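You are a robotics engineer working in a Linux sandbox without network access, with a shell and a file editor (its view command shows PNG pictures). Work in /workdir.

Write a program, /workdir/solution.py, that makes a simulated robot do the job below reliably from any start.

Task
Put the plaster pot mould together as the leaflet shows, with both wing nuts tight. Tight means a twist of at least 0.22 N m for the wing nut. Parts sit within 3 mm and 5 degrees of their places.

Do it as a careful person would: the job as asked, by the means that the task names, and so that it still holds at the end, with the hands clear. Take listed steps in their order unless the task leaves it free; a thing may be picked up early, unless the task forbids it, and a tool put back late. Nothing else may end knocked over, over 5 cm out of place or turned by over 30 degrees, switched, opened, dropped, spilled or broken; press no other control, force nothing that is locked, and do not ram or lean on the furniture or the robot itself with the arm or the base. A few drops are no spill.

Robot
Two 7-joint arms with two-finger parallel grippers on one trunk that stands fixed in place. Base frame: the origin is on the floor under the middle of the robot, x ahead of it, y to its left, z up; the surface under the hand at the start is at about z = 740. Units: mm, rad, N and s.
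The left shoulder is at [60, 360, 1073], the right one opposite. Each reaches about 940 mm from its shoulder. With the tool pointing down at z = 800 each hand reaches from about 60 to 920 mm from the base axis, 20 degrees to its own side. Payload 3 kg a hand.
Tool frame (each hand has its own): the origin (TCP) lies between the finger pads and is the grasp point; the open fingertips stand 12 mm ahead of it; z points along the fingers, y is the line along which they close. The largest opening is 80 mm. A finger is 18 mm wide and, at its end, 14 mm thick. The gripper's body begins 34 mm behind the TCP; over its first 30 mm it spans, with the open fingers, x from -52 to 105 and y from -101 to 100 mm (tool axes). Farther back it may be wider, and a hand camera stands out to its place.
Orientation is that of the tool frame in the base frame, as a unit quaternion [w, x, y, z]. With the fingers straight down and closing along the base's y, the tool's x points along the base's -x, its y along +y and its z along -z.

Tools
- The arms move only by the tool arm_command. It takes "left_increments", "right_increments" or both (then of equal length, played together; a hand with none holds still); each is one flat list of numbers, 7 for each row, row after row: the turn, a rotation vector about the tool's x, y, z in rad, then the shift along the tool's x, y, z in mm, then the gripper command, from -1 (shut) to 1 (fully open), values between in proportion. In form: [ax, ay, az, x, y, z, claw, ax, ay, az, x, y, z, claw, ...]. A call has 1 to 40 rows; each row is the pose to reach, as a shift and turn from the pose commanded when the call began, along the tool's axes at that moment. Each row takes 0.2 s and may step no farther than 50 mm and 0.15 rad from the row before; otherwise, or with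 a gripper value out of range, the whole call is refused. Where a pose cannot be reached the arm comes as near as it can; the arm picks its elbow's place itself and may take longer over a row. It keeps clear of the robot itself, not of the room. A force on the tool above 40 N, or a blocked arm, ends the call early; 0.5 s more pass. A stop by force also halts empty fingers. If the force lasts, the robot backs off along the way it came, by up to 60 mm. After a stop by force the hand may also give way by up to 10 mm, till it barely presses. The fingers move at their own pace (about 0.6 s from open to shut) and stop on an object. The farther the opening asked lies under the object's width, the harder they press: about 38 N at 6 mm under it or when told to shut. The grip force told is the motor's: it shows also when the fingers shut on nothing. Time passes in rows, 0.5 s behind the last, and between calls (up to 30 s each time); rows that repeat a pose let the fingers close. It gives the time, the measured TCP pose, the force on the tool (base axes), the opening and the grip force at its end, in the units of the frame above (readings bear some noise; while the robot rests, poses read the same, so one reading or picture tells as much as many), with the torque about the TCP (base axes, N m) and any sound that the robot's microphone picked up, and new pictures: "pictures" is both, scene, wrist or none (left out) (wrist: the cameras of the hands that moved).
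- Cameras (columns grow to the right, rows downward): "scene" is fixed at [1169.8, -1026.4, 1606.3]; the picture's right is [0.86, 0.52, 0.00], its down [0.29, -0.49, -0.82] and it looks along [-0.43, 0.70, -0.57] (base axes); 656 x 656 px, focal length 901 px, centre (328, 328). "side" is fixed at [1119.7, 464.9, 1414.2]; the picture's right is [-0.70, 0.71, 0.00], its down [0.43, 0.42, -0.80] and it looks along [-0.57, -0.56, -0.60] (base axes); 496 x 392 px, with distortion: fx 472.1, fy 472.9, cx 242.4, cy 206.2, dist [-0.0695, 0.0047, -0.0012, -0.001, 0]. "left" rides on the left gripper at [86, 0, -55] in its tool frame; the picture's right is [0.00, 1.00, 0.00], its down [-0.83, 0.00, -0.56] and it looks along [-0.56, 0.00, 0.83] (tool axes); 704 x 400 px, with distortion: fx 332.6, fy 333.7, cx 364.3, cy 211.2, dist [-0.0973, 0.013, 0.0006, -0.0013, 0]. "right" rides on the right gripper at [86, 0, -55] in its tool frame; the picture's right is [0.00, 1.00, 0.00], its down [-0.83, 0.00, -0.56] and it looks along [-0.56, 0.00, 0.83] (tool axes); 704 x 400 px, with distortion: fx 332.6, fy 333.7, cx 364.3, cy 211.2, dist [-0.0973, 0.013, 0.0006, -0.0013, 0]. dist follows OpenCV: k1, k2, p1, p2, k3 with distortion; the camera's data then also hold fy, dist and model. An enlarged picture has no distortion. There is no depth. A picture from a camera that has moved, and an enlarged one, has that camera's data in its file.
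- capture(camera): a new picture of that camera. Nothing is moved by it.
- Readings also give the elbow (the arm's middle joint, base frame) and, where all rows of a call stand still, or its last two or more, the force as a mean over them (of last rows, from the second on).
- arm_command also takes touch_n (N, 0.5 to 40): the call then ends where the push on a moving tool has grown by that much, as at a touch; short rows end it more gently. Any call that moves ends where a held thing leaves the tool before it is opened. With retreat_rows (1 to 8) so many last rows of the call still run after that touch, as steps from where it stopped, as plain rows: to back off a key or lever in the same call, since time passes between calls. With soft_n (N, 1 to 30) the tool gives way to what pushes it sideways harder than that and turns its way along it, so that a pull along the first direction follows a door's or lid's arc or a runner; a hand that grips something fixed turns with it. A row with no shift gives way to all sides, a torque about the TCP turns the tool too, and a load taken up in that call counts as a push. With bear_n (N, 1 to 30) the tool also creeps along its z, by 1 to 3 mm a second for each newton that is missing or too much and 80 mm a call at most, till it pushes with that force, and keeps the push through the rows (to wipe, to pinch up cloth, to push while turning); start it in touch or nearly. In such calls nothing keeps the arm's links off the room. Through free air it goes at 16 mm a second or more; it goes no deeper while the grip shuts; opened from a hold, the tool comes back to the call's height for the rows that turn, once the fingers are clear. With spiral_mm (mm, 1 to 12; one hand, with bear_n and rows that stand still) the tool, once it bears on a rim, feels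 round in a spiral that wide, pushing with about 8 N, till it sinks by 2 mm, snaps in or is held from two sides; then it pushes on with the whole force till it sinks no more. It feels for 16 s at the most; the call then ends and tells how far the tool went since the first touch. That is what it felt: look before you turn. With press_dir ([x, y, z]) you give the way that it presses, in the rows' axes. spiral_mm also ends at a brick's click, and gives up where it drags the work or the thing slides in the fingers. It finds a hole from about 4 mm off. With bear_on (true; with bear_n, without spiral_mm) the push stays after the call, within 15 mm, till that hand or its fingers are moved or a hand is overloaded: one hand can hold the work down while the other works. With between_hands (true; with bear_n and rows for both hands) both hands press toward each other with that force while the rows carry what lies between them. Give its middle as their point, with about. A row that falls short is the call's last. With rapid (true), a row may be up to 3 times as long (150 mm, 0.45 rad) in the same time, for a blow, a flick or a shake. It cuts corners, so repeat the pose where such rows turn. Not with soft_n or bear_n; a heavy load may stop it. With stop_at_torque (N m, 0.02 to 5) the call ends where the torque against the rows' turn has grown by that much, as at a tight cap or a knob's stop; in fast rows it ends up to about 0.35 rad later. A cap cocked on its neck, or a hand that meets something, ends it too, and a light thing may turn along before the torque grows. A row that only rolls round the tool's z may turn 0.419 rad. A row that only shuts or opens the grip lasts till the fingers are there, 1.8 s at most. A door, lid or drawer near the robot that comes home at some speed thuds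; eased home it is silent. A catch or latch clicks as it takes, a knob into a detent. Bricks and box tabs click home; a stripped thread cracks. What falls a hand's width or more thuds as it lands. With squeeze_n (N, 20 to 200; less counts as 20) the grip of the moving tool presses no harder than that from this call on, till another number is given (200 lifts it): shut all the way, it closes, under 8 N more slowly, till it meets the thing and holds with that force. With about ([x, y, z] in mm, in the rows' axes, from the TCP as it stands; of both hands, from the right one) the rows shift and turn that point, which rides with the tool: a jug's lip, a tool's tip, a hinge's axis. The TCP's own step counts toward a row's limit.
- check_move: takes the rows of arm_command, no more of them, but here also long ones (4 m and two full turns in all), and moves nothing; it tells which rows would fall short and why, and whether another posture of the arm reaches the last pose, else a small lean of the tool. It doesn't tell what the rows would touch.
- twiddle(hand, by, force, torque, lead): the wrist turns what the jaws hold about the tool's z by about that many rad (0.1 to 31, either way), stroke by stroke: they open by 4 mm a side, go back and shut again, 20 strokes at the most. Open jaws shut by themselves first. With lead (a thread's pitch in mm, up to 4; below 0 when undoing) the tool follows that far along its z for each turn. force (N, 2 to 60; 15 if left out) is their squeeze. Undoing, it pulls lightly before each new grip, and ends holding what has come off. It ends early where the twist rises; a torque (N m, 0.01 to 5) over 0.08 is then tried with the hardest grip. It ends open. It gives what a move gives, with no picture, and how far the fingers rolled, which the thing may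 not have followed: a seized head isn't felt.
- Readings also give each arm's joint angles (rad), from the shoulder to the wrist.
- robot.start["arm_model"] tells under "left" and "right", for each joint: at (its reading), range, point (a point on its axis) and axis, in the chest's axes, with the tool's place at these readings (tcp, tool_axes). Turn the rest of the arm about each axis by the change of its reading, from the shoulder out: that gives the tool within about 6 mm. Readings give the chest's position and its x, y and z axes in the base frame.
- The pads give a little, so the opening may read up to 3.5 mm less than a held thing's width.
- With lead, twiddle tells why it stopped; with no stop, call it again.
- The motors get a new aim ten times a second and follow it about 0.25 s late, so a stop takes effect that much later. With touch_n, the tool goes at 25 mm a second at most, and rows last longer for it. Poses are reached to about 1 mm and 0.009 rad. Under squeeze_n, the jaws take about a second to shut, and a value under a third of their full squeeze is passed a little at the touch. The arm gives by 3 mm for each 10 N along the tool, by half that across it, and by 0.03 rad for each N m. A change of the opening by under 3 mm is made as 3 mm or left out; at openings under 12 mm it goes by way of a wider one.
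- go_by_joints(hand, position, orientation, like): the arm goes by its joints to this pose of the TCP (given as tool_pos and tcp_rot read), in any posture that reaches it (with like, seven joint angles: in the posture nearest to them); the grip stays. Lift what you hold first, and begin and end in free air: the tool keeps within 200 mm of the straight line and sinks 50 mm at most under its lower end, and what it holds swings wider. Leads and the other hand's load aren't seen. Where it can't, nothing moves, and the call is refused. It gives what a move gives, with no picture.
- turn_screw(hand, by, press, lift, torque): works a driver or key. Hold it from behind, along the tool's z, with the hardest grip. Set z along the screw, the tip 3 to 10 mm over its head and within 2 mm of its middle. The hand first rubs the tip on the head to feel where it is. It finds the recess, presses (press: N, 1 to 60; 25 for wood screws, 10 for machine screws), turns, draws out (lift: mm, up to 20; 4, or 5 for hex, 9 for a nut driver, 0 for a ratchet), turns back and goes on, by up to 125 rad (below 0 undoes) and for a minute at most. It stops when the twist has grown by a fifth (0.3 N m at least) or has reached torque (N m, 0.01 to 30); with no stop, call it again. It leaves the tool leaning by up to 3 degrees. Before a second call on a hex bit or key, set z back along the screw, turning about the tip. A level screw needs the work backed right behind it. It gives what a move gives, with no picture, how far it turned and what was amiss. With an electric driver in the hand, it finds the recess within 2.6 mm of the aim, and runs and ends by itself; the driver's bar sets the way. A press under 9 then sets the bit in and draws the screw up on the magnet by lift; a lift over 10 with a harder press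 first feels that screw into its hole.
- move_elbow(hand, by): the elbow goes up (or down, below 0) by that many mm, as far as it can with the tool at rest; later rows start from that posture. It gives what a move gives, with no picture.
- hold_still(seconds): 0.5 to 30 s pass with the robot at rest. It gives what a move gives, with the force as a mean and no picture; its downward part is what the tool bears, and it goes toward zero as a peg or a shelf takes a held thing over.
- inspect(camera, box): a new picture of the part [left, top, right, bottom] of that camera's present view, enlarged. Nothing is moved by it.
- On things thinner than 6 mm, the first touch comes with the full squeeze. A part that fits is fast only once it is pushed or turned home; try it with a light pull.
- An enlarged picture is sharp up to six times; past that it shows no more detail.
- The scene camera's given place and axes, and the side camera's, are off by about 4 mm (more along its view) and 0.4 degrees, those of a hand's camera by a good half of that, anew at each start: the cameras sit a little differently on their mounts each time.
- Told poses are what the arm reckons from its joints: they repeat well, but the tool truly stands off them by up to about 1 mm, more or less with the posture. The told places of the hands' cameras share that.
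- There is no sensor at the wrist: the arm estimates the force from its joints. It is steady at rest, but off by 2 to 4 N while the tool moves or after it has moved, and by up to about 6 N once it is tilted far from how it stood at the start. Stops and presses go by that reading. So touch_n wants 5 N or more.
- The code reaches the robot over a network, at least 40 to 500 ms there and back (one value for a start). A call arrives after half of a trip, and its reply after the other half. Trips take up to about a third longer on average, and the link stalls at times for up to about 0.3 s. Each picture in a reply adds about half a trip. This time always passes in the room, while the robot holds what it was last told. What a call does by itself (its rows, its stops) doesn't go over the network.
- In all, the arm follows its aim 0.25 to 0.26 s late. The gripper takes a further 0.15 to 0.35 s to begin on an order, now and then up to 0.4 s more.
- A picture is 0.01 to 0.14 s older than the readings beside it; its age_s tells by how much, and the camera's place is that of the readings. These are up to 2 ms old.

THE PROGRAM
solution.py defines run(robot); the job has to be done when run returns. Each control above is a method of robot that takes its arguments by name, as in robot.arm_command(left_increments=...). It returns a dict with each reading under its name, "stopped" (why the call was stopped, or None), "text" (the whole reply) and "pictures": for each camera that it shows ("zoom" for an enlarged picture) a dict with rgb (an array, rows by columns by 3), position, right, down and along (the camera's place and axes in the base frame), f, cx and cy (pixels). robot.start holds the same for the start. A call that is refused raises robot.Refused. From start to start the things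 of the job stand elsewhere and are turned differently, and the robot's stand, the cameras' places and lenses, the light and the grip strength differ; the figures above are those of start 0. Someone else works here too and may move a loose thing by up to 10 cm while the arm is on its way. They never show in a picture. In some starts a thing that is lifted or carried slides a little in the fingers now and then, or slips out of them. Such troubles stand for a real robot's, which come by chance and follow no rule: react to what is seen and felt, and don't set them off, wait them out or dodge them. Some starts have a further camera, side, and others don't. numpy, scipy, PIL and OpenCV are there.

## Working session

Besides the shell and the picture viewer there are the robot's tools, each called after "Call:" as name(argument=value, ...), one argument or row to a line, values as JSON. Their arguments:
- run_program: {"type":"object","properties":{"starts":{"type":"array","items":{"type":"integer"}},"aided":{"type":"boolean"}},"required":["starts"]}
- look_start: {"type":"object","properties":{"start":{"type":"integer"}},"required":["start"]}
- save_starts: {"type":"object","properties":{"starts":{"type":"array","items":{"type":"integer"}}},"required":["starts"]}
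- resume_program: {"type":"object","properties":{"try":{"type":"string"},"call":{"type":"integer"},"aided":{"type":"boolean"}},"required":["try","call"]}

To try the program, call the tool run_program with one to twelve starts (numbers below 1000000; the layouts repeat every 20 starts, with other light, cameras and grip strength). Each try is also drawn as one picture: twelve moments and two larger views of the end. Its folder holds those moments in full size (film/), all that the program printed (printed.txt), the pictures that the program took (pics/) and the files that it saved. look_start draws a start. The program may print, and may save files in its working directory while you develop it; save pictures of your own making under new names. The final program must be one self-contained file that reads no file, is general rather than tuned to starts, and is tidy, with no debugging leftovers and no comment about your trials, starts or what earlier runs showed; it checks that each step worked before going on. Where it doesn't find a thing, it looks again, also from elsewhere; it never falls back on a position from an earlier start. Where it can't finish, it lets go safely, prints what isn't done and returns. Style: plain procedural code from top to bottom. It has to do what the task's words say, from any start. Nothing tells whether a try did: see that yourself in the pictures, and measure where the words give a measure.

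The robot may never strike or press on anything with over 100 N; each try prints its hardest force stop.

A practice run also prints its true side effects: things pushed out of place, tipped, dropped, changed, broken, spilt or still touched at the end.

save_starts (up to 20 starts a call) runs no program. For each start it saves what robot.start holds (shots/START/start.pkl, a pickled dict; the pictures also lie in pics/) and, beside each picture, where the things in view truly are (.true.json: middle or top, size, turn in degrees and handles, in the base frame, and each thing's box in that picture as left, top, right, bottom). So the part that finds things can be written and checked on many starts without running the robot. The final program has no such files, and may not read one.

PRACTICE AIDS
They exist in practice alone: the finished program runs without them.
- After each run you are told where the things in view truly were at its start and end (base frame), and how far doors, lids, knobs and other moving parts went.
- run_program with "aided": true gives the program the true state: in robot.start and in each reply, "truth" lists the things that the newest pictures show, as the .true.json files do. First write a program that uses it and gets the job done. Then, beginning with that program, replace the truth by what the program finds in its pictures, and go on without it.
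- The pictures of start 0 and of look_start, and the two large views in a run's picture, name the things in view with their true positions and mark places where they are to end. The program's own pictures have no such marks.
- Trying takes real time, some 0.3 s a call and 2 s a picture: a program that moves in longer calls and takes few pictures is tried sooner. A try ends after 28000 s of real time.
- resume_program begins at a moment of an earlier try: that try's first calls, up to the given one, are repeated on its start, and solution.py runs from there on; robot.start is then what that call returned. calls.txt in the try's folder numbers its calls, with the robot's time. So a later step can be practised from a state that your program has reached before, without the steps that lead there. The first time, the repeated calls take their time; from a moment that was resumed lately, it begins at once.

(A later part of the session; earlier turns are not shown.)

Call:
run_program(
  starts=[45,46,47,48,50,51,54,56,57,58,59,42],
  aided=true,
)

```text
start 45: the program ran to its end; ended at 1178 s after 591 calls; force stops 0; side effects: none; picture: runs/047_start45/film.png
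truly, at the start (base frame, mm): mould base middle [650.0, 60.0, 794.0], turned -37.0 degrees; plaster foot piece middle [655.0, 300.0, 763.0], turned -90.0 degrees; drain pin middle [541.0, 337.0, 764.0], turned -172.0 degrees; plaster side piece middle [757.0, 290.0, 775.0], turned -100.0 degrees; drain pin middle [608.0, 390.0, 764.0], turned 58.0 degrees; plaster side piece middle [552.0, -301.0, 775.0], turned -117.0 degrees; pouring plate middle [734.0, -203.0, 767.0], turned -91.0 degrees; wing nut middle [653.0, -188.0, 760.0], turned -105.0 degrees; wing nut middle [708.0, -345.0, 751.0], turned 145.0 degrees; ware board middle [659.0, -201.0, 750.0], turned -91.0 degrees; ware board middle [660.0, 300.0, 752.0], turned -90.0 degrees; leaflet middle [928.0, 2.0, 873.0], turned -88.0 degrees
truly, at the end (base frame, mm): mould base middle [651.0, 59.0, 794.0], turned -39.0 degrees; plaster foot piece middle [651.0, 59.0, 774.0], turned -39.0 degrees; drain pin middle [632.0, 74.0, 785.0], turned -146.0 degrees; plaster side piece middle [661.0, 70.0, 808.0], turned -39.0 degrees; drain pin middle [670.0, 44.0, 785.0], turned 51.0 degrees; plaster side piece middle [642.0, 48.0, 808.0], turned 141.0 degrees; pouring plate middle [651.0, 59.0, 834.0], turned -39.0 degrees; wing nut middle [589.0, 109.0, 851.0], turned 35.0 degrees; wing nut middle [713.0, 8.0, 851.0], turned -9.0 degrees; tea towel middle [633.0, -504.0, 758.0], its own corners [[626.0, -491.0, 741.0], [580.0, -596.0, 745.0], [589.0, -589.0, 754.0], [741.0, -428.0, 741.0]], 30% lying open; pink mailer left inner wall middle [410.0, -693.0, 741.0], turned to 0.0 degrees (shut 90.0, open 0.0); pink mailer left wall top middle [410.0, -728.0, 741.0], turned to 0.0 degrees (shut 90.0, open 0.0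); ware board middle [660.0, 300.0, 752.0], turned -90.0 degrees; pink mailer left outer wall middle [410.0, -764.0, 741.0], turned to -0.0 degrees (shut 90.0, open 0.0); pink mailer left back ear middle [495.0, -776.0, 741.0], turned to 0.0 degrees (shut 90.0, open 0.0)
truly, parts that move: pink mailer left inner wall turns from 90 (shut) to 0 (open) degrees: 0 at the start, 0 to 0 on the way, 0 at the end; pink mailer left outer wall turns from 90 (shut) to 0 (open) degrees: -0 at the start, -0 to -0 on the way, -0 at the end; pink mailer left back ear turns from 90 (shut) to 0 (open) degrees: 0 at the start, 0 to 0 on the way, 0 at the end; pink mailer left lid wing turns from 90 (shut) to 0 (open) degrees: 0 at the start, 0 to 0 on the way, 0 at the end; pink mailer left front ear turns from 90 (shut) to 0 (open) degrees: -0 at the start, -0 to -0 on the way, -0 at the end; pink mailer left wall top turns from 90 (shut) to 0 (open) degrees: 0 at the start, 0 to 0 on the way, 0 at the end
Trying again: the nut is no longer where it was.
FAKE ALARM
Stopped, because the nut is nowhere to be seen.
Not done: putting on a pin, putting on a nut, tightening the wing nuts.

start 46: the program ran to its end; ended at 1213 s after 507 calls; force stops 0; side effects: none; picture: runs/047_start46/film.png
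truly, at the start (base frame, mm): mould base middle [649.0, 134.0, 794.0], turned 14.0 degrees; plaster foot piece middle [704.0, 404.0, 763.0], turned -87.0 degrees; drain pin middle [585.0, 487.0, 764.0], turned -14.0 degrees; plaster side piece middle [790.0, 348.0, 775.0], turned -104.0 degrees; drain pin middle [787.0, 507.0, 764.0], turned 12.0 degrees; plaster side piece middle [598.0, -133.0, 775.0], turned 5.0 degrees; pouring plate middle [785.0, -110.0, 767.0], turned -90.0 degrees; wing nut middle [565.0, -206.0, 748.0], turned -91.0 degrees; wing nut middle [640.0, -214.0, 760.0], turned -132.0 degrees; ware board middle [710.0, -110.0, 750.0], turned -90.0 degrees; ware board middle [709.0, 404.0, 752.0], turned -87.0 degrees; tea towel middle [683.0, -404.0, 758.0], its own corners [[676.0, -390.0, 741.0], [630.0, -496.0, 745.0], [639.0, -489.0, 754.0], [791.0, -328.0, 741.0]], 30% lying open
truly, at the end (base frame, mm): mould base middle [647.0, 134.0, 794.0], turned 14.0 degrees; plaster foot piece middle [647.0, 134.0, 774.0], turned 14.0 degrees; drain pin middle [671.0, 140.0, 785.0], turned -57.0 degrees; plaster side piece middle [650.0, 120.0, 808.0], turned -166.0 degrees; drain pin middle [624.0, 128.0, 785.0], turned 22.0 degrees; plaster side piece middle [643.0, 148.0, 808.0], turned 14.0 degrees; pouring plate middle [646.0, 134.0, 834.0], turned -166.0 degrees; wing nut middle [725.0, 153.0, 851.0], turned -144.0 degrees; wing nut middle [569.0, 115.0, 851.0], turned -3.0 degrees; pink mailer left inner wall middle [460.0, -593.0, 741.0], turned to 0.0 degrees (shut 90.0, open 0.0); pink mailer left wall top middle [460.0, -628.0, 741.0], turned to 0.0 degrees (shut 90.0, open 0.0); pink mailer left outer wall middle [460.0, -664.0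, 741.0], turned to -0.0 degrees (shut 90.0, open 0.0); pink mailer left back ear middle [545.0, -676.0, 741.0], turned to 0.0 degrees (shut 90.0, open 0.0); pink mailer left front ear middle [375.0, -676.0, 741.0], turned to -0.0 degrees (shut 90.0, open 0.0); tea towel middle [683.0, -404.0, 758.0], its own corners [[676.0, -390.0, 741.0], [630.0, -496.0, 745.0], [639.0, -489.0, 754.0], [791.0, -328.0, 741.0]], 30% lying open; pink mailer left lid wing middle [631.0, -684.0, 741.0], turned to 0.0 degrees (shut 90.0, open 0.0)
truly, parts that move: pink mailer left inner wall turns from 90 (shut) to 0 (open) degrees: 0 at the start, 0 to 0 on the way, 0 at the end; pink mailer left wall top turns from 90 (shut) to 0 (open) degrees: 0 at the start, 0 to 0 on the way, 0 at the end; pink mailer left outer wall turns from 90 (shut) to 0 (open) degrees: -0 at the start, -0 to -0 on the way, -0 at the end; pink mailer left front ear turns from 90 (shut) to 0 (open) degrees: -0 at the start, -0 to -0 on the way, -0 at the end; pink mailer left lid wing turns from 90 (shut) to 0 (open) degrees: 0 at the start, 0 to 0 on the way, 0 at the end; pink mailer left back ear turns from 90 (shut) to 0 (open) degrees: 0 at the start, 0 to 0 on the way, 0 at the end
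Trying again: the nut is no longer where it was.
The mould is put together and both wing nuts are tight.

start 47: the program ran to its end; ended at 960 s after 501 calls; force stops 0; side effects: none; picture: runs/047_start47/film.png
truly, at the start (base frame, mm): mould base middle [668.0, 84.0, 794.0], turned -21.0 degrees; plaster foot piece middle [705.0, 355.0, 763.0], turned -87.0 degrees; drain pin middle [622.0, 413.0, 764.0], turned -29.0 degrees; plaster side piece middle [785.0, 360.0, 775.0], turned 93.0 degrees; drain pin middle [791.0, 457.0, 764.0], turned -145.0 degrees; plaster side piece middle [679.0, -115.0, 775.0], turned -47.0 degrees; pouring plate middle [785.0, -160.0, 767.0], turned -90.0 degrees; wing nut middle [638.0, -268.0, 760.0], turned 136.0 degrees; wing nut middle [559.0, -150.0, 747.0], turned 71.0 degrees; ware board middle [710.0, 356.0, 752.0], turned -87.0 degrees; ware board middle [710.0, -160.0, 750.0], turned -90.0 degrees
truly, at the end (base frame, mm): mould base middle [666.0, 86.0, 794.0], turned -21.0 degrees; plaster foot piece middle [665.0, 86.0, 774.0], turned -21.0 degrees; drain pin middle [643.0, 94.0, 785.0], turned 29.0 degrees; plaster side piece middle [660.0, 72.0, 808.0], turned 159.0 degrees; drain pin middle [688.0, 77.0, 785.0], turned 152.0 degrees; plaster side piece middle [670.0, 100.0, 808.0], turned -21.0 degrees; pouring plate middle [665.0, 86.0, 834.0], turned -21.0 degrees; wing nut middle [591.0, 114.0, 851.0], turned 177.0 degrees; wing nut middle [740.0, 57.0, 851.0], turned 41.0 degrees; pink mailer left inner wall middle [460.0, -643.0, 741.0], turned to 0.0 degrees (shut 90.0, open 0.0); pink mailer left wall top middle [460.0, -678.0, 741.0], turned to 0.0 degrees (shut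 90.0, open 0.0); tea towel middle [683.0, -454.0, 758.0], its own corners [[676.0, -441.0, 741.0], [630.0, -546.0, 745.0], [639.0, -539.0, 754.0], [791.0, -378.0, 741.0]], 30% lying open; pink mailer left outer wall middle [460.0, -714.0, 741.0], turned to -0.0 degrees (shut 90.0, open 0.0); pink mailer left back ear middle [545.0, -726.0, 741.0], turned to 0.0 degrees (shut 90.0, open 0.0); pink mailer left front ear middle [374.0, -726.0, 741.0], turned to -0.0 degrees (shut 90.0, open 0.0); ware board middle [710.0, 356.0, 752.0], turned -87.0 degrees
truly, parts that move: pink mailer left inner wall turns from 90 (shut) to 0 (open) degrees: 0 at the start, 0 to 0 on the way, 0 at the end; pink mailer left wall top turns from 90 (shut) to 0 (open) degrees: 0 at the start, 0 to 0 on the way, 0 at the end; pink mailer left outer wall turns from 90 (shut) to 0 (open) degrees: -0 at the start, -0 to -0 on the way, -0 at the end; pink mailer left back ear turns from 90 (shut) to 0 (open) degrees: 0 at the start, 0 to 0 on the way, 0 at the end; pink mailer left front ear turns from 90 (shut) to 0 (open) degrees: -0 at the start, -0 to -0 on the way, -0 at the end; pink mailer left lid wing turns from 90 (shut) to 0 (open) degrees: 0 at the start, 0 to 0 on the way, 0 at the end
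The mould is put together and both wing nuts are tight.

start 48: the program ran to its end; ended at 1887 s after 851 calls; force stops 0; side effects: none; picture: runs/047_start48/film.png
truly, at the start (base frame, mm): mould base middle [741.0, 43.0, 794.0], turned -161.0 degrees; plaster foot piece middle [748.0, 308.0, 763.0], turned -88.0 degrees; drain pin middle [640.0, 236.0, 764.0], turned -131.0 degrees; plaster side piece middle [828.0, 311.0, 775.0], turned 92.0 degrees; drain pin middle [627.0, 336.0, 755.0], turned 165.0 degrees; plaster side piece middle [706.0, -145.0, 775.0], turned 86.0 degrees; pouring plate middle [823.0, -215.0, 767.0], turned -94.0 degrees; wing nut middle [648.0, -133.0, 760.0], turned -17.0 degrees; wing nut middle [654.0, -301.0, 760.0], turned -111.0 degrees; ware board middle [749.0, -210.0, 750.0], turned -94.0 degrees; ware board middle [753.0, 308.0, 752.0], turned -88.0 degrees; tea towel middle [733.0, -504.0, 758.0], its own corners [[726.0, -490.0, 741.0], [680.0, -596.0, 745.0], [689.0, -589.0, 754.0], [842.0, -428.0, 741.0]], 30% lying open
truly, at the end (base frame, mm): mould base middle [701.0, 30.0, 794.0], turned -160.0 degrees; plaster foot piece middle [701.0, 30.0, 774.0], turned 19.0 degrees; drain pin middle [724.0, 38.0, 785.0], turned -136.0 degrees; plaster side piece middle [570.0, -390.0, 766.0], turned 180.0 degrees; drain pin middle [678.0, 22.0, 785.0], turned -117.0 degrees; plaster side piece middle [451.0, -320.0, 766.0], turned 30.0 degrees; pouring plate middle [509.0, 360.0, 746.0], turned 0.0 degrees; wing nut middle [500.0, -220.0, 751.0], turned 179.0 degrees; wing nut middle [510.0, 230.0, 751.0], turned -180.0 degrees; pink mailer left inner wall middle [510.0, -693.0, 741.0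], turned to 0.0 degrees (shut 90.0, open 0.0); pink mailer left wall top middle [510.0, -728.0, 741.0], turned to 0.0 degrees (shut 90.0, open 0.0); tea towel middle [733.0, -504.0, 758.0], its own corners [[726.0, -490.0, 741.0], [680.0, -596.0, 745.0], [689.0, -589.0, 754.0], [842.0, -428.0, 741.0]], 30% lying open; pink mailer left outer wall middle [510.0, -764.0, 741.0], turned to -0.0 degrees (shut 90.0, open 0.0); pink mailer left front ear middle [425.0, -776.0, 741.0], turned to -0.0 degrees (shut 90.0, open 0.0)
truly, parts that move: pink mailer left inner wall turns from 90 (shut) to 0 (open) degrees: 0 at the start, 0 to 0 on the way, 0 at the end; pink mailer left wall top turns from 90 (shut) to 0 (open) degrees: 0 at the start, 0 to 0 on the way, 0 at the end; pink mailer left outer wall turns from 90 (shut) to 0 (open) degrees: -0 at the start, -0 to -0 on the way, -0 at the end; pink mailer left front ear turns from 90 (shut) to 0 (open) degrees: -0 at the start, -0 to -0 on the way, -0 at the end; pink mailer left back ear turns from 90 (shut) to 0 (open) degrees: 0 at the start, 0 to 0 on the way, 0 at the end; pink mailer left lid wing turns from 90 (shut) to 0 (open) degrees: 0 at the start, 0 to 0 on the way, 0 at the end
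FAKE ALARM
Stopped, because the pin is nowhere to be seen.
Not done: putting on a pin, putting on a side, putting on a side, putting on a plate, putting on a nut, putting on a nut, tightening the wing nuts.

start 50: the program ran to its end; ended at 1260 s after 592 calls; force stops 0; side effects: none; picture: runs/047_start50/film.png
truly, at the start (base frame, mm): mould base middle [707.0, 32.0, 794.0], turned -5.0 degrees; plaster foot piece middle [835.0, 356.0, 761.0], turned -101.0 degrees; drain pin middle [735.0, 396.0, 755.0], turned 166.0 degrees; plaster side piece middle [796.0, 187.0, 775.0], turned -82.0 degrees; drain pin middle [689.0, 373.0, 764.0], turned -51.0 degrees; plaster side piece middle [701.0, -224.0, 775.0], turned -88.0 degrees; pouring plate middle [781.0, -221.0, 767.0], turned -88.0 degrees; wing nut middle [625.0, -217.0, 760.0], turned 4.0 degrees; wing nut middle [665.0, -306.0, 760.0], turned 98.0 degrees; ware board middle [703.0, 292.0, 752.0], turned -93.0 degrees; ware board middle [706.0, -224.0, 750.0], turned -88.0 degrees
truly, at the end (base frame, mm): mould base middle [681.0, 38.0, 794.0], turned -3.0 degrees; plaster foot piece middle [681.0, 39.0, 774.0], turned -3.0 degrees; drain pin middle [705.0, 37.0, 785.0], turned 135.0 degrees; plaster side piece middle [682.0, 53.0, 808.0], turned -3.0 degrees; drain pin middle [657.0, 40.0, 785.0], turned -93.0 degrees; plaster side piece middle [680.0, 24.0, 808.0], turned 177.0 degrees; pouring plate middle [682.0, 39.0, 834.0], turned 177.0 degrees; wing nut middle [602.0, 42.0, 851.0], turned -153.0 degrees; wing nut middle [761.0, 34.0, 851.0], turned -133.0 degrees; tea towel middle [683.0, -504.0, 758.0], its own corners [[676.0, -490.0, 741.0], [630.0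, -596.0, 745.0], [639.0, -589.0, 754.0], [792.0, -428.0, 741.0]], 30% lying open; pink mailer left inner wall middle [460.0, -693.0, 741.0], turned to 0.0 degrees (shut 90.0, open 0.0); pink mailer left wall top middle [460.0, -728.0, 741.0], turned to 0.0 degrees (shut 90.0, open 0.0); pink mailer left outer wall middle [460.0, -764.0, 741.0], turned to -0.0 degrees (shut 90.0, open 0.0); pink mailer left back ear middle [545.0, -776.0, 741.0], turned to 0.0 degrees (shut 90.0, open 0.0)
truly, parts that move: pink mailer left inner wall turns from 90 (shut) to 0 (open) degrees: 0 at the start, 0 to 0 on the way, 0 at the end; pink mailer left wall top turns from 90 (shut) to 0 (open) degrees: 0 at the start, 0 to 0 on the way, 0 at the end; pink mailer left outer wall turns from 90 (shut) to 0 (open) degrees: -0 at the start, -0 to -0 on the way, -0 at the end; pink mailer left back ear turns from 90 (shut) to 0 (open) degrees: 0 at the start, 0 to 0 on the way, 0 at the end
Trying again: the fingers missed the foot.
Trying again: the fingers missed the foot.
Trying again: the fingers missed the foot.
Trying again: the fingers missed the foot.
Trying again: the fingers missed the foot.
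Trying again: the fingers missed the foot.
Trying again: the fingers missed the foot.
The mould is put together and both wing nuts are tight.

start 51: the program ran to its end; ended at 2388 s after 928 calls; force stops 0; side effects: none; picture: runs/047_start51/film.png
truly, at the start (base frame, mm): mould base middle [633.0, 39.0, 794.0], turned -150.0 degrees; plaster foot piece middle [640.0, 289.0, 763.0], turned -92.0 degrees; drain pin middle [595.0, 410.0, 755.0], turned -96.0 degrees; plaster side piece middle [726.0, 315.0, 775.0], turned -99.0 degrees; drain pin middle [774.0, 320.0, 755.0], turned 20.0 degrees; plaster side piece middle [644.0, -194.0, 775.0], turned 87.0 degrees; pouring plate middle [738.0, -216.0, 767.0], turned -91.0 degrees; wing nut middle [653.0, -316.0, 760.0], turned 156.0 degrees; wing nut middle [569.0, -144.0, 760.0], turned 106.0 degrees; ware board middle [645.0, 289.0, 752.0], turned -92.0 degrees; ware board middle [663.0, -215.0, 750.0], turned -91.0 degrees; leaflet middle [911.0, 46.0, 873.0], turned -87.0 degrees
truly, at the end (base frame, mm): mould base middle [635.0, 39.0, 794.0], turned -149.0 degrees; plaster foot piece middle [635.0, 39.0, 774.0], turned -149.0 degrees; drain pin middle [655.0, 52.0, 785.0], turned -115.0 degrees; plaster side piece middle [643.0, 27.0, 808.0], turned -148.0 degrees; drain pin middle [614.0, 27.0, 791.0], turned -140.0 degrees; plaster side piece middle [627.0, 52.0, 808.0], turned 31.0 degrees; pouring plate middle [635.0, 40.0, 834.0], turned -148.0 degrees; wing nut middle [703.0, 81.0, 851.0], turned -70.0 degrees; wing nut middle [490.0, -250.0, 751.0], turned 30.0 degrees; tea towel middle [633.0, -504.0, 758.0], its own corners [[626.0, -490.0, 741.0], [580.0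, -596.0, 745.0], [589.0, -589.0, 754.0], [742.0, -428.0, 741.0]], 30% lying open; pink mailer left inner wall middle [410.0, -693.0, 741.0], turned to 0.0 degrees (shut 90.0, open 0.0); pink mailer left wall top middle [410.0, -728.0, 741.0], turned to 0.0 degrees (shut 90.0, open 0.0); ware board middle [645.0, 289.0, 752.0], turned -92.0 degrees; pink mailer left outer wall middle [410.0, -764.0, 741.0], turned to -0.0 degrees (shut 90.0, open 0.0); pink mailer left back ear middle [495.0, -776.0, 741.0], turned to 0.0 degrees (shut 90.0, open 0.0)
truly, parts that move: pink mailer left inner wall turns from 90 (shut) to 0 (open) degrees: 0 at the start, 0 to 0 on the way, 0 at the end; pink mailer left wall top turns from 90 (shut) to 0 (open) degrees: 0 at the start, 0 to 0 on the way, 0 at the end; pink mailer left outer wall turns from 90 (shut) to 0 (open) degrees: -0 at the start, -0 to -0 on the way, -0 at the end; pink mailer left back ear turns from 90 (shut) to 0 (open) degrees: 0 at the start, 0 to 0 on the way, 0 at the end
Trying again: the side is no longer where it was.
A pin has left its place.
Trying again: a wing nut doesn't come up its stud.
Trying again: a wing nut isn't to be seen on its stud.
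Trying again: a wing nut doesn't come up its stud.
Trying again: a wing nut doesn't come up its stud.
Trying again: a wing nut isn't to be seen on its stud.
Trying again: a wing nut isn't to be seen on its stud.
Trying again: a wing nut doesn't come up its stud.
Trying again: a wing nut isn't to be seen on its stud.
Trying again: a wing nut isn't to be seen on its stud.
Trying again: a wing nut doesn't come up its stud.
Stopped, because it went wrong too often.
Not done: putting on a pin, putting on a nut, tightening the wing nuts.

start 54: the program ran to its end; ended at 1005 s after 539 calls; force stops 0; side effects: none; picture: runs/047_start54/film.png
truly, at the start (base frame, mm): mould base middle [647.0, -11.0, 794.0], turned 5.0 degrees; plaster foot piece middle [646.0, 308.0, 763.0], turned -90.0 degrees; drain pin middle [766.0, 238.0, 764.0], turned 178.0 degrees; plaster side piece middle [726.0, 308.0, 775.0], turned 90.0 degrees; drain pin middle [592.0, 395.0, 764.0], turned -21.0 degrees; plaster side piece middle [651.0, -226.0, 775.0], turned -86.0 degrees; pouring plate middle [731.0, -220.0, 767.0], turned -86.0 degrees; wing nut middle [597.0, -246.0, 760.0], turned 73.0 degrees; wing nut middle [514.0, -262.0, 748.0], turned 102.0 degrees; ware board middle [651.0, 308.0, 752.0], turned -90.0 degrees; ware board middle [656.0, -226.0, 750.0], turned -86.0 degrees
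truly, at the end (base frame, mm): mould base middle [646.0, -9.0, 794.0], turned 5.0 degrees; plaster foot piece middle [646.0, -9.0, 774.0], turned 5.0 degrees; drain pin middle [622.0, -11.0, 785.0], turned -136.0 degrees; plaster side piece middle [647.0, -23.0, 808.0], turned -175.0 degrees; drain pin middle [670.0, -7.0, 785.0], turned -84.0 degrees; plaster side piece middle [644.0, 6.0, 808.0], turned 5.0 degrees; pouring plate middle [645.0, -9.0, 834.0], turned -175.0 degrees; wing nut middle [566.0, -16.0, 851.0], turned 147.0 degrees; wing nut middle [726.0, -2.0, 851.0], turned 4.0 degrees; tea towel middle [633.0, -504.0, 758.0], its own corners [[626.0, -490.0, 741.0], [580.0, -596.0, 745.0], [589.0, -589.0, 754.0], [742.0, -428.0, 741.0]], 30% lying open; pink mailer left inner wall middle [410.0, -693.0, 741.0], turned to 0.0 degrees (shut 90.0, open 0.0); pink mailer left wall top middle [410.0, -728.0, 741.0], turned to 0.0 degrees (shut 90.0, open 0.0); ware board middle [651.0, 308.0, 752.0], turned -91.0 degrees; pink mailer left outer wall middle [410.0, -764.0, 741.0], turned to -0.0 degrees (shut 90.0, open 0.0); pink mailer left back ear middle [495.0, -776.0, 741.0], turned to 0.0 degrees (shut 90.0, open 0.0)
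truly, parts that move: pink mailer left inner wall turns from 90 (shut) to 0 (open) degrees: 0 at the start, 0 to 0 on the way, 0 at the end; pink mailer left wall top turns from 90 (shut) to 0 (open) degrees: 0 at the start, 0 to 0 on the way, 0 at the end; pink mailer left outer wall turns from 90 (shut) to 0 (open) degrees: -0 at the start, -0 to -0 on the way, -0 at the end; pink mailer left back ear turns from 90 (shut) to 0 (open) degrees: 0 at the start, 0 to 0 on the way, 0 at the end
Trying again: the pin slipped out of the fingers.
Trying again: the side is no longer where it was.
Trying again: the nut slipped out of the fingers.
The mould is put together and both wing nuts are tight.

start 56: the program ran to its end; ended at 910 s after 467 calls; force stops 0; side effects: none; picture: runs/047_start56/film.png
truly, at the start (base frame, mm): mould base middle [691.0, 52.0, 794.0], turned -30.0 degrees; plaster foot piece middle [705.0, 300.0, 763.0], turned -90.0 degrees; drain pin middle [602.0, 285.0, 764.0], turned -4.0 degrees; plaster side piece middle [785.0, 300.0, 775.0], turned 90.0 degrees; drain pin middle [740.0, 410.0, 755.0], turned -95.0 degrees; plaster side piece middle [666.0, -268.0, 775.0], turned -166.0 degrees; pouring plate middle [785.0, -210.0, 767.0], turned -90.0 degrees; wing nut middle [531.0, -192.0, 751.0], turned -102.0 degrees; wing nut middle [635.0, -140.0, 760.0], turned 0.0 degrees; ware board middle [710.0, 300.0, 752.0], turned -90.0 degrees; ware board middle [710.0, -210.0, 750.0], turned -90.0 degrees
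truly, at the end (base frame, mm): mould base middle [686.0, 57.0, 794.0], turned -31.0 degrees; plaster foot piece middle [686.0, 57.0, 774.0], turned -31.0 degrees; drain pin middle [707.0, 45.0, 785.0], turned -51.0 degrees; plaster side piece middle [694.0, 70.0, 808.0], turned -31.0 degrees; drain pin middle [666.0, 69.0, 785.0], turned -76.0 degrees; plaster side piece middle [679.0, 45.0, 808.0], turned 149.0 degrees; pouring plate middle [687.0, 57.0, 834.0], turned -31.0 degrees; wing nut middle [618.0, 99.0, 851.0], turned -6.0 degrees; wing nut middle [755.0, 16.0, 851.0], turned 170.0 degrees; tea towel middle [683.0, -504.0, 758.0], its own corners [[676.0, -490.0, 741.0], [630.0, -596.0, 745.0], [639.0, -589.0, 754.0], [792.0, -428.0, 741.0]], 30% lying open; pink mailer left inner wall middle [460.0, -693.0, 741.0], turned to 0.0 degrees (shut 90.0, open 0.0); pink mailer left wall top middle [460.0, -728.0, 741.0], turned to 0.0 degrees (shut 90.0, open 0.0); pink mailer left outer wall middle [460.0, -764.0, 741.0], turned to -0.0 degrees (shut 90.0, open 0.0)
truly, parts that move: pink mailer left inner wall turns from 90 (shut) to 0 (open) degrees: 0 at the start, 0 to 0 on the way, 0 at the end; pink mailer left wall top turns from 90 (shut) to 0 (open) degrees: 0 at the start, 0 to 0 on the way, 0 at the end; pink mailer left outer wall turns from 90 (shut) to 0 (open) degrees: -0 at the start, -0 to -0 on the way, -0 at the end
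The mould is put together and both wing nuts are tight.

start 57: the program ran to its end; ended at 1412 s after 689 calls; force stops 0; side effects: none; picture: runs/047_start57/film.png
truly, at the start (base frame, mm): mould base middle [666.0, 134.0, 794.0], turned -88.0 degrees; plaster foot piece middle [655.0, 400.0, 763.0], turned -90.0 degrees; drain pin middle [718.0, 438.0, 764.0], turned 160.0 degrees; plaster side piece middle [752.0, 323.0, 775.0], turned 76.0 degrees; drain pin middle [647.0, 481.0, 764.0], turned 172.0 degrees; plaster side piece middle [655.0, -110.0, 775.0], turned -90.0 degrees; pouring plate middle [735.0, -110.0, 767.0], turned -90.0 degrees; wing nut middle [618.0, -251.0, 751.0], turned 131.0 degrees; wing nut middle [546.0, -101.0, 760.0], turned -170.0 degrees; ware board middle [660.0, -110.0, 750.0], turned -90.0 degrees
truly, at the end (base frame, mm): mould base middle [667.0, 134.0, 794.0], turned -88.0 degrees; plaster foot piece middle [667.0, 134.0, 774.0], turned -88.0 degrees; plaster side piece middle [460.0, 229.0, 766.0], turned 150.0 degrees; plaster side piece middle [459.0, 9.0, 766.0], turned -151.0 degrees; pouring plate middle [480.0, 118.0, 746.0], turned 0.0 degrees; wing nut middle [491.0, -159.0, 751.0], turned -180.0 degrees; wing nut middle [460.0, 358.0, 751.0], turned -89.0 degrees; pink mailer left inner wall middle [410.0, -593.0, 741.0], turned to 0.0 degrees (shut 90.0, open 0.0); pink mailer left wall top middle [410.0, -628.0, 741.0], turned to 0.0 degrees (shut 90.0, open 0.0); tea towel middle [633.0, -404.0, 758.0], its own corners [[626.0, -391.0, 741.0], [580.0, -496.0, 745.0], [589.0, -489.0, 754.0], [741.0, -328.0, 741.0]], 30% lying open; pink mailer left outer wall middle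 [410.0, -664.0, 741.0], turned to -0.0 degrees (shut 90.0, open 0.0); pink mailer left back ear middle [495.0, -676.0, 741.0], turned to 0.0 degrees (shut 90.0, open 0.0); ware board middle [660.0, 400.0, 752.0], turned -90.0 degrees; pink mailer left lid wing middle [581.0, -684.0, 741.0], turned to 0.0 degrees (shut 90.0, open 0.0); pink mailer left front ear middle [324.0, -676.0, 741.0], turned to -0.0 degrees (shut 90.0, open 0.0); pink mailer back wall middle [496.0, -780.0, 741.0], turned to -0.0 degrees (shut 90.0, open 0.0)
truly, parts that move: pink mailer left inner wall turns from 90 (shut) to 0 (open) degrees: 0 at the start, 0 to 0 on the way, 0 at the end; pink mailer left wall top turns from 90 (shut) to 0 (open) degrees: 0 at the start, 0 to 0 on the way, 0 at the end; pink mailer left outer wall turns from 90 (shut) to 0 (open) degrees: -0 at the start, -0 to -0 on the way, -0 at the end; pink mailer left back ear turns from 90 (shut) to 0 (open) degrees: 0 at the start, 0 to 0 on the way, 0 at the end; pink mailer left lid wing turns from 90 (shut) to 0 (open) degrees: 0 at the start, 0 to 0 on the way, 0 at the end; pink mailer left front ear turns from 90 (shut) to 0 (open) degrees: -0 at the start, -0 to -0 on the way, -0 at the end; pink mailer back wall turns from 90 (shut) to 0 (open) degrees: -0 at the start, -0 to -0 on the way, -0 at the end
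A pin has left its place.
Stopped, because the pin is nowhere to be seen.
Not done: putting on a pin, putting on a side, putting on a side, putting on a plate, putting on a nut, putting on a nut, tightening the wing nuts.

start 58: the program ran to its end; ended at 1106 s after 501 calls; force stops 0; side effects: none; picture: runs/047_start58/film.png
truly, at the start (base frame, mm): mould base middle [709.0, -13.0, 794.0], turned -166.0 degrees; plaster foot piece middle [695.0, -250.0, 763.0], turned 90.0 degrees; drain pin middle [616.0, -349.0, 764.0], turned 74.0 degrees; plaster side piece middle [615.0, -250.0, 775.0], turned -90.0 degrees; drain pin middle [576.0, -224.0, 764.0], turned -116.0 degrees; plaster side piece middle [695.0, 260.0, 775.0], turned 90.0 degrees; pouring plate middle [615.0, 260.0, 767.0], turned 90.0 degrees; wing nut middle [801.0, 233.0, 760.0], turned 123.0 degrees; wing nut middle [727.0, 362.0, 760.0], turned 101.0 degrees; leaflet middle [435.0, 82.0, 873.0], turned 90.0 degrees; ware board middle [690.0, -250.0, 752.0], turned 90.0 degrees; ware board middle [690.0, 260.0, 750.0], turned 90.0 degrees
truly, at the end (base frame, mm): mould base middle [672.0, -32.0, 794.0], turned -173.0 degrees; plaster foot piece middle [672.0, -32.0, 774.0], turned 7.0 degrees; drain pin middle [648.0, -35.0, 785.0], turned 18.0 degrees; plaster side piece middle [673.0, -47.0, 808.0], turned -173.0 degrees; drain pin middle [695.0, -29.0, 785.0], turned 40.0 degrees; plaster side piece middle [669.0, -18.0, 808.0], turned 7.0 degrees; pouring plate middle [671.0, -32.0, 834.0], turned -173.0 degrees; wing nut middle [751.0, -22.0, 851.0], turned -146.0 degrees; wing nut middle [592.0, -42.0, 851.0], turned 6.0 degrees; tea towel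 middle [717.0, 554.0, 758.0], its own corners [[724.0, 541.0, 741.0], [770.0, 646.0, 745.0], [761.0, 639.0, 754.0], [609.0, 478.0, 741.0]], 30% lying open
truly, parts that move: pink mailer left inner wall turns from 90 (shut) to 0 (open) degrees: 0 at the start, 0 to 0 on the way, 0 at the end
Trying again: the nut slipped out of the fingers.
The mould is put together and both wing nuts are tight.

start 59: the program ran to its end; ended at 917 s after 436 calls; force stops 0; side effects: none; picture: runs/047_start59/film.png
truly, at the start (base frame, mm): mould base middle [693.0, 3.0, 794.0], turned 147.0 degrees; plaster foot piece middle [656.0, 363.0, 761.0], turned 170.0 degrees; drain pin middle [678.0, 229.0, 764.0], turned -49.0 degrees; plaster side piece middle [825.0, 274.0, 775.0], turned -146.0 degrees; drain pin middle [738.0, 264.0, 764.0], turned -78.0 degrees; plaster side piece middle [705.0, -260.0, 775.0], turned -90.0 degrees; pouring plate middle [785.0, -260.0, 767.0], turned -90.0 degrees; wing nut middle [618.0, -364.0, 760.0], turned 3.0 degrees; wing nut middle [649.0, -263.0, 760.0], turned 26.0 degrees; ware board middle [710.0, -260.0, 750.0], turned -90.0 degrees; ware board middle [710.0, 250.0, 752.0], turned -90.0 degrees
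truly, at the end (base frame, mm): mould base middle [690.0, -5.0, 794.0], turned 140.0 degrees; plaster foot piece middle [690.0, -5.0, 774.0], turned 140.0 degrees; drain pin middle [709.0, -20.0, 785.0], turned -34.0 degrees; plaster side piece middle [681.0, -16.0, 808.0], turned 140.0 degrees; drain pin middle [672.0, 11.0, 785.0], turned -83.0 degrees; plaster side piece middle [700.0, 6.0, 808.0], turned -40.0 degrees; pouring plate middle [691.0, -5.0, 834.0], turned -41.0 degrees; wing nut middle [751.0, -57.0, 851.0], turned 156.0 degrees; wing nut middle [629.0, 47.0, 851.0], turned -162.0 degrees; tea towel middle [683.0, -554.0, 758.0], its own corners [[676.0, -540.0, 741.0], [630.0, -646.0, 745.0], [639.0, -639.0, 754.0], [792.0, -478.0, 741.0]], 30% lying open; pink mailer left inner wall middle [460.0, -743.0, 741.0], turned to 0.0 degrees (shut 90.0, open 0.0); pink mailer left wall top middle [460.0, -778.0, 741.0], turned to 0.0 degrees (shut 90.0, open 0.0)
truly, parts that move: pink mailer left inner wall turns from 90 (shut) to 0 (open) degrees: 0 at the start, 0 to 0 on the way, 0 at the end; pink mailer left wall top turns from 90 (shut) to 0 (open) degrees: 0 at the start, 0 to 0 on the way, 0 at the end
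The mould is put together and both wing nuts are tight.

start 42: the program ran to its end; ended at 1089 s after 522 calls; force stops 0; side effects: none; picture: runs/047_start42/film.png
truly, at the start (base frame, mm): mould base middle [631.0, 170.0, 794.0], turned 14.0 degrees; plaster foot piece middle [698.0, 391.0, 763.0], turned -88.0 degrees; drain pin middle [571.0, 296.0, 746.0], turned 80.0 degrees; plaster side piece middle [825.0, 478.0, 774.0], turned -115.0 degrees; drain pin middle [654.0, 471.0, 764.0], turned 62.0 degrees; plaster side piece middle [673.0, -47.0, 775.0], turned 53.0 degrees; pouring plate middle [774.0, -108.0, 767.0], turned -92.0 degrees; wing nut middle [620.0, -237.0, 748.0], turned 0.0 degrees; wing nut middle [554.0, -114.0, 748.0], turned 86.0 degrees; ware board middle [703.0, 391.0, 752.0], turned -88.0 degrees; ware board middle [699.0, -105.0, 750.0], turned -92.0 degrees
truly, at the end (base frame, mm): mould base middle [633.0, 170.0, 794.0], turned 13.0 degrees; plaster foot piece middle [633.0, 170.0, 774.0], turned -166.0 degrees; drain pin middle [656.0, 176.0, 785.0], turned 92.0 degrees; plaster side piece middle [629.0, 184.0, 808.0], turned 13.0 degrees; drain pin middle [609.0, 164.0, 785.0], turned 140.0 degrees; plaster side piece middle [636.0, 155.0, 808.0], turned -167.0 degrees; pouring plate middle [633.0, 170.0, 834.0], turned -167.0 degrees; wing nut middle [710.0, 189.0, 851.0], turned -150.0 degrees; wing nut middle [555.0, 151.0, 851.0], turned 16.0 degrees; pink mailer left inner wall middle [460.0, -593.0, 741.0], turned to 0.0 degrees (shut 90.0, open 0.0); pink mailer left wall top middle [460.0, -628.0, 741.0], turned to 0.0 degrees (shut 90.0, open 0.0); pink mailer left outer wall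 middle [460.0, -664.0, 741.0], turned to -0.0 degrees (shut 90.0, open 0.0); pink mailer left back ear middle [545.0, -676.0, 741.0], turned to 0.0 degrees (shut 90.0, open 0.0); pink mailer left front ear middle [374.0, -676.0, 741.0], turned to -0.0 degrees (shut 90.0, open 0.0); tea towel middle [683.0, -404.0, 758.0], its own corners [[676.0, -391.0, 741.0], [630.0, -496.0, 745.0], [639.0, -489.0, 754.0], [791.0, -328.0, 741.0]], 30% lying open; pink mailer left lid wing middle [631.0, -684.0, 741.0], turned to 0.0 degrees (shut 90.0, open 0.0)
truly, parts that move: pink mailer left inner wall turns from 90 (shut) to 0 (open) degrees: 0 at the start, 0 to 0 on the way, 0 at the end; pink mailer left lid wing turns from 90 (shut) to 0 (open) degrees: 0 at the start, 0 to 0 on the way, 0 at the end; pink mailer left wall top turns from 90 (shut) to 0 (open) degrees: 0 at the start, 0 to 0 on the way, 0 at the end; pink mailer left outer wall turns from 90 (shut) to 0 (open) degrees: -0 at the start, -0 to -0 on the way, -0 at the end; pink mailer left back ear turns from 90 (shut) to 0 (open) degrees: 0 at the start, 0 to 0 on the way, 0 at the end; pink mailer left front ear turns from 90 (shut) to 0 (open) degrees: -0 at the start, -0 to -0 on the way, -0 at the end
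The mould is put together and both wing nuts are tight.
```

```bash
cd /workdir
for s in 51 57; do echo == $s; grep -n "TRUE.*pin\|>>>\|checkpoint" runs/047_start$s/log.txt | cut -c1-110 | awk 'NR>12' | head -48; done
```

```text
== 51
88:75 t313 checkpoint advance calls 148
92:>>> Trying again: the side is no longer where it was.
93:79 t333 checkpoint advance calls 157
113:96 t419 checkpoint check_mould calls 195
119:102 t422 checkpoint advance calls 201
134:115 t471 checkpoint check_mould calls 225
139:120 t474 checkpoint screw_on calls 230
180:157 t621 checkpoint screw_on calls 287
194:   TRUE t674 pin-1 (655.0, 52.0, 785.0, 0) rel [-26.   -1.6  46.1]
196:   TRUE t674 pin+1 (614.0, 26.0, 792.0, 65) rel [22.5  0.  53.2]
200:171 t678 checkpoint check_mould calls 315
215:>>> A pin has left its place.
216:186 t734 checkpoint put_aside calls 339
271:239 t917 checkpoint put_aside calls 414
273:241 t924 checkpoint put_aside calls 418
340:>>> Trying again: a wing nut doesn't come up its stud.
341:308 t1138 checkpoint put_aside calls 493
353:>>> Trying again: a wing nut isn't to be seen on its stud.
354:318 t1201 checkpoint put_aside calls 516
425:>>> Trying again: a wing nut doesn't come up its stud.
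426:388 t1438 checkpoint put_aside calls 598
496:>>> Trying again: a wing nut doesn't come up its stud.
497:458 t1672 checkpoint put_aside calls 679
508:>>> Trying again: a wing nut isn't to be seen on its stud.
509:468 t1723 checkpoint put_aside calls 698
523:>>> Trying again: a wing nut isn't to be seen on its stud.
524:480 t1788 checkpoint put_aside calls 722
593:>>> Trying again: a wing nut doesn't come up its stud.
594:548 t2021 checkpoint put_aside calls 802
604:>>> Trying again: a wing nut isn't to be seen on its stud.
605:558 t2081 checkpoint put_aside calls 823
618:>>> Trying again: a wing nut isn't to be seen on its stud.
619:570 t2145 checkpoint put_aside calls 847
689:>>> Trying again: a wing nut doesn't come up its stud.
690:>>> Stopped, because it went wrong too often.
691:>>> Not done: putting on a pin, putting on a nut, tightening the wing nuts.
== 57
77:66 t247 checkpoint advance calls 132
93:79 t287 checkpoint advance calls 156
109:92 t324 checkpoint check_mould calls 180
115:98 t328 checkpoint advance calls 186
130:111 t380 checkpoint check_mould calls 213
135:116 t385 checkpoint screw_on calls 218
178:155 t515 checkpoint screw_on calls 276
194:   TRUE t571 pin+1 (667.0, 115.0, 792.0, 24) rel [19.6 -0.4 52.2]
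222:194 t662 checkpoint check_mould calls 335
235:>>> A pin has left its place.
236:207 t697 checkpoint put_aside calls 357
292:262 t868 checkpoint put_aside calls 430
294:264 t875 checkpoint put_aside calls 434
355:324 t1047 checkpoint put_aside calls 514
357:326 t1055 checkpoint put_aside calls 518
364:333 t1088 checkpoint put_aside calls 538
366:335 t1098 checkpoint put_aside calls 542
371:   TRUE t1121 pin+1 (667.0, 114.0, 792.0, 19) rel [20.5 -1.4 51.7]
374:342 t1131 checkpoint put_aside calls 563
376:344 t1138 checkpoint put_aside calls 567
383:351 t1169 checkpoint put_aside calls 587
385:353 t1176 checkpoint advance calls 591
430:>>> Stopped, because the pin is nowhere to be seen.
431:>>> Not done: putting on a pin, putting on a side, putting on a side, putting on a plate, putting on a nut
```

```bash
cd /workdir && sed -n '180,200p' runs/047_start51/log.txt | sed 's/ all \[.*//' | cut -c1-170; echo; sed -n '178,197p' runs/047_start57/log.txt | sed 's/ all \[.*//'| cut -c1-170; echo; awk -F'[ ]' '$1>=298 && $1<=312' runs/047_start51/trace.txt | sed 's/ q\[[^]]*\]//' | cut -c1-220;  echo; awk -F'[ ]' '$1>=290 && $1<=304' runs/047_start57/trace.txt | sed 's/ q\[[^]]*\]//' | cut -c1-220
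```

```text
157 t621 checkpoint screw_on calls 287
158 t630 close nut [ 653.01 -315.85 747.93] yaw -23.2 lean 0.4 shown 0.66
159 t630 plan r w19 g[ 0. 0. 15.] pitch 0>0 roll 1.3>1.4 FINAL [703. 77. 847.] lean 0
160 t639 refit nut [ 652.83 -315.63 749.37] yaw -23.5 lean 0.3 q 0.57 by [-0.18 0.22 -0.14]
161 t645 gripped p [ 653. -315.8 764.1] F [1.8 0.6 0.4] Tz 0.00 gap 16.8 short 0.33 width 19.0
   TRUE t654 nut-1 (701.0, 76.0, 893.0, 0) rel [-78.    0.2 153.6]
162 t654 refit nut [701.8 76.52 881.8 ] yaw -149.8 lean 0.9 q 0.62 by [-0.38 0.15 -1.07]
163 t654 mould base [633.35 37.67 739.01] yaw -149.4 lean 0.2 q 0.75 by [ 0.3 -0.27 -0.29]
   TRUE t659 nut-1 (702.0, 78.0, 865.0, 1) rel [-79.7  -0.2 125.9]
164 t659 refit nut [702.22 78.54 853.56] yaw -149.7 lean 0.4 q 0.59 by [-0.1 -0.1 -0.14]
165 t659 mould base [633.41 37.57 738.88] yaw -149.5 lean 0.1 q 0.76 by [ 0.05 -0.11 -0.14]
166 t662 drop nut [701.99 77.4 849.76] yaw -149.2 lean 0.1 p [702.1 77.3 865.7] F [0.3 1.3 1.1] Tz -0.05 gap 16.8 off [-0.32 -0.49 3.27]
167 t671 stroke p [702.9 77.5 865.9] F [-1.5 1.8 0.5] Tz -0.06 gap 23.9 turned 1.0 high 7.3 s None e [ 0.59 -0.39]
168 t674 stroke p [702. 78. 865.6] F [0.5 2.4 1.1] Tz 0.15 gap 23.9 turned 3.0 high 6.7 s None e [-0.31 0.11]
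   TRUE t674 pin-1 (655.0, 52.0, 785.0, 0) rel [-26.   -1.6  46.1]
   TRUE t674 side+1 (642.0, 26.0, 808.0, 0) rel [-1.6 14.2 69.1]
   TRUE t674 pin+1 (614.0, 26.0, 792.0, 65) rel [22.5  0.  53.2]
   TRUE t674 nut-1 (703.0, 80.0, 851.0, 0) rel [-81.7  -1.5 112. ]
169 t674 mould base [634.45 38.73 738.8 ] yaw -149.1 lean 0.1 q 0.69 by [ 1.04 1.16 -0.07]
170 t674 nut nut [702.58 79.5 838.94] yaw -25.9 lean 0.3 q 0.65 n 51 high -0.02 off [-0.3 -0.24] lag -0.14
171 t678 checkpoint check_mould calls 315

155 t515 checkpoint screw_on calls 276
156 t523 close nut [ 546.07 -100.89 748.18] yaw 10.0 lean 0.4 shown 0.67
157 t530 plan l w19 g[ 0. 0. 15.] pitch -0>0 roll -1.4>-1.3 FINAL [663. 213. 847.] lean 0
158 t536 elbow p [ 546.3 -101. 808.4] F [ 0.9 -0.9 0.4] Tz -0.04 gap 39.0 drop 22.97 q [ 0.25 0.84 0.59 1.68 -0.61 0.82 -1.86]
159 t537 raised p [ 546.2 -101.5 808.5] F [ 2.2 -3.9 0.6] Tz -0.08 gap 39.0 q [ 0.54 0.74 0.25 1.7 -0.25 0.73 -2.05] s None
160 t537 refit nut [548.01 -99.63 748.81] yaw 10.0 lean 0.3 q 0.58 by [ 1.94 1.26 -0.47]
161 t545 gripped p [548.2 -99.7 764.3] F [ 3. -3.6 0. ] Tz 0.00 gap 16.5 short 0.46 width 19.0
   TRUE t554 nut-1 (663.0, 212.0, 892.0, 0) rel [-79.2  -0.4 152.6]
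162 t554 refit nut [663.13 213.13 881.29] yaw -117.9 lean 0.2 q 0.64 by [ 0.3 0.66 -1.12]
163 t554 mould base [666.81 134.6 739.89] yaw -88.3 lean 0.1 q 0.79 by [1.23 1.45 0.64]
   TRUE t558 nut-1 (664.0, 213.0, 866.0, 0) rel [-78.7  -0.5 126. ]
164 t558 refit nut [664.81 214.57 854.69] yaw -118.7 lean 0.9 q 0.63 by [ 0.17 0.05 -0.19]
165 t558 mould base [666.82 134.69 739.86] yaw -88.4 lean 0.1 q 0.75 by [ 0.01 0.08 -0.03]
166 t560 drop nut [664.33 214.27 850.7 ] yaw -118.2 lean 0.2 p [664. 213.2 867.5] F [ 2.2 -1.7 0.1] Tz -0.20 gap 16.5 off [-0.23 -0.2 3.2 ]
167 t568 stroke p [664.3 213.6 867.6] F [ 0.6 -2.1 0.3] Tz -0.10 gap 23.9 turned 1.0 high 7.3 s None e [-0.27 -0.87]
168 t571 stroke p [663.6 213.7 867.6] F [ 0.5 -0.2 -1. ] Tz -0.01 gap 24.1 turned 2.83 high 6.74 s None e [-0.97 -0.77]
   TRUE t571 pin+1 (667.0, 115.0, 792.0, 24) rel [19.6 -0.4 52.2]
   TRUE t571 nut-1 (664.0, 214.0, 858.0, 0) rel [-79.6  -0.6 118. ]
169 t571 mould base [666.69 135.88 738.17] yaw -87.9 lean 0.1 q 0.87 by [-0.13 1.19 -1.69]
170 t571 nut nut [663.48 215.23 844.86] yaw 19.3 lean 0.2 q 0.69 n 3 high 6.59 off [-0.17 -0.47] lag -0.06

298 t645.1 arm_command right n2  p[ 653.  -315.8  764.1] F[1.8 0.6 0.4] T[-0.07  0.18  0.  ] gap16.8  
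299 t646.6 arm_command right n3  p[ 653.  -315.2  784. ] F[0.1 3.3 1.7] T[-0.35  0.1  -0.04] gap16.8  
300 t654.5 arm_command right n35  p[702.   76.3 897.6] F[0.1 1.2 0.8] T[ 0.    0.07 -0.1 ] gap16.8  
302 t656.8 arm_command right n4  p[702.3  78.5 869.9] F[0.3 0.3 2.3] T[ 0.04  0.22 -0.05] gap16.8  
303 t658.0 arm_command right n2  p[702.3  78.3 869.5] F[-0.6  0.7  1.8] T[0.01 0.15 0.06] gap16.8  
304 t659.2 arm_command right n2  p[702.3  78.3 869.5] F[-0.6  0.8  1.8] T[0.02 0.16 0.09] gap16.8  
306 t661.2 arm_command right n2  p[701.9  77.8 865.5] F[1.6 0.4 0.8] T[ 0.03  0.15 -0.08] gap16.8  
307 t662.5 arm_command right n2  p[702.1  77.3 865.7] F[0.3 1.3 1.1] T[-0.04  0.02 -0.05] gap16.8  
308 t663.7 arm_command right n2  p[702.1  77.3 865.7] F[1.2 2.5 2.7] T[-0.23  0.15 -0.02] gap16.9  
309 t665.5 arm_command right n2  p[702.1  77.3 865.7] F[1.3 2.5 3. ] T[-0.21  0.15  0.  ] gap19.0  
310 t667.0 arm_command right n2  p[702.1  77.3 865.7] F[1.2 2.5 3. ] T[-0.22  0.16 -0.01] gap23.9  
311 t670.7 arm_command right n15  p[702.9  77.5 865.9] F[-1.5  1.8  0.5] T[-0.13  0.07 -0.06] gap23.9  
312 t674.2 arm_command right n13  p[702.   78.  865.6] F[0.5 2.4 1.1] T[-0.26  0.23  0.15] gap23.9  

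290 t543.3 arm_command left n9 {'touch_n': 7.0} p[548.2 -99.6 764.3] F[ 1.5 -3.5  1.5] T[0.41 0.18 0.01] gap39.0  
291 t544.7 arm_command left n2  p[548.2 -99.7 764.3] F[ 3.  -3.6  0. ] T[0.41 0.31 0.  ] gap16.5  
292 t546.0 arm_command left n3  p[547.7 -99.4 783.9] F[ 1.3 -2.6  0.7] T[ 0.37  0.07 -0.09] gap16.5  
293 t554.0 arm_command left n37  p[662.7 212.3 897.9] F[ 2.5 -3.  -0.2] T[ 0.34  0.3  -0.05] gap16.5  
295 t555.9 arm_command left n4  p[665.  213.7 871.6] F[ 2.7 -3.3  0.5] T[ 0.42  0.29 -0.13] gap16.5  
296 t557.0 arm_command left n2  p[664.9 213.7 871.6] F[ 2.7 -3.2  0.5] T[ 0.42  0.3  -0.13] gap16.5  
297 t558.0 arm_command left n2  p[664.2 213.7 871.5] F[ 3.2 -2.6  1. ] T[ 0.37  0.36 -0.12] gap16.5  
299 t559.5 arm_command left n2  p[664.  213.2 867.5] F[ 2.2 -1.7  0.1] T[ 0.25  0.24 -0.2 ] gap16.5  
300 t561.0 arm_command left n2  p[664.  213.3 867.3] F[ 2.4 -1.7  0.1] T[ 0.26  0.25 -0.2 ] gap16.7  
301 t562.6 arm_command left n2  p[664.  213.4 867.3] F[ 2.3 -1.7  0.4] T[ 0.26  0.24 -0.2 ] gap18.8  
302 t564.0 arm_command left n2  p[664.  213.3 867.3] F[ 2.3 -1.7  0.3] T[ 0.27  0.24 -0.2 ] gap23.9  
303 t567.6 arm_command left n15  p[664.3 213.6 867.6] F[ 0.6 -2.1  0.3] T[ 0.45  0.12 -0.1 ] gap23.9  
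304 t570.6 arm_command left n12  p[663.6 213.7 867.6] F[ 0.5 -0.2 -1. ] T[ 0.25  0.22 -0.01] gap24.1  
```

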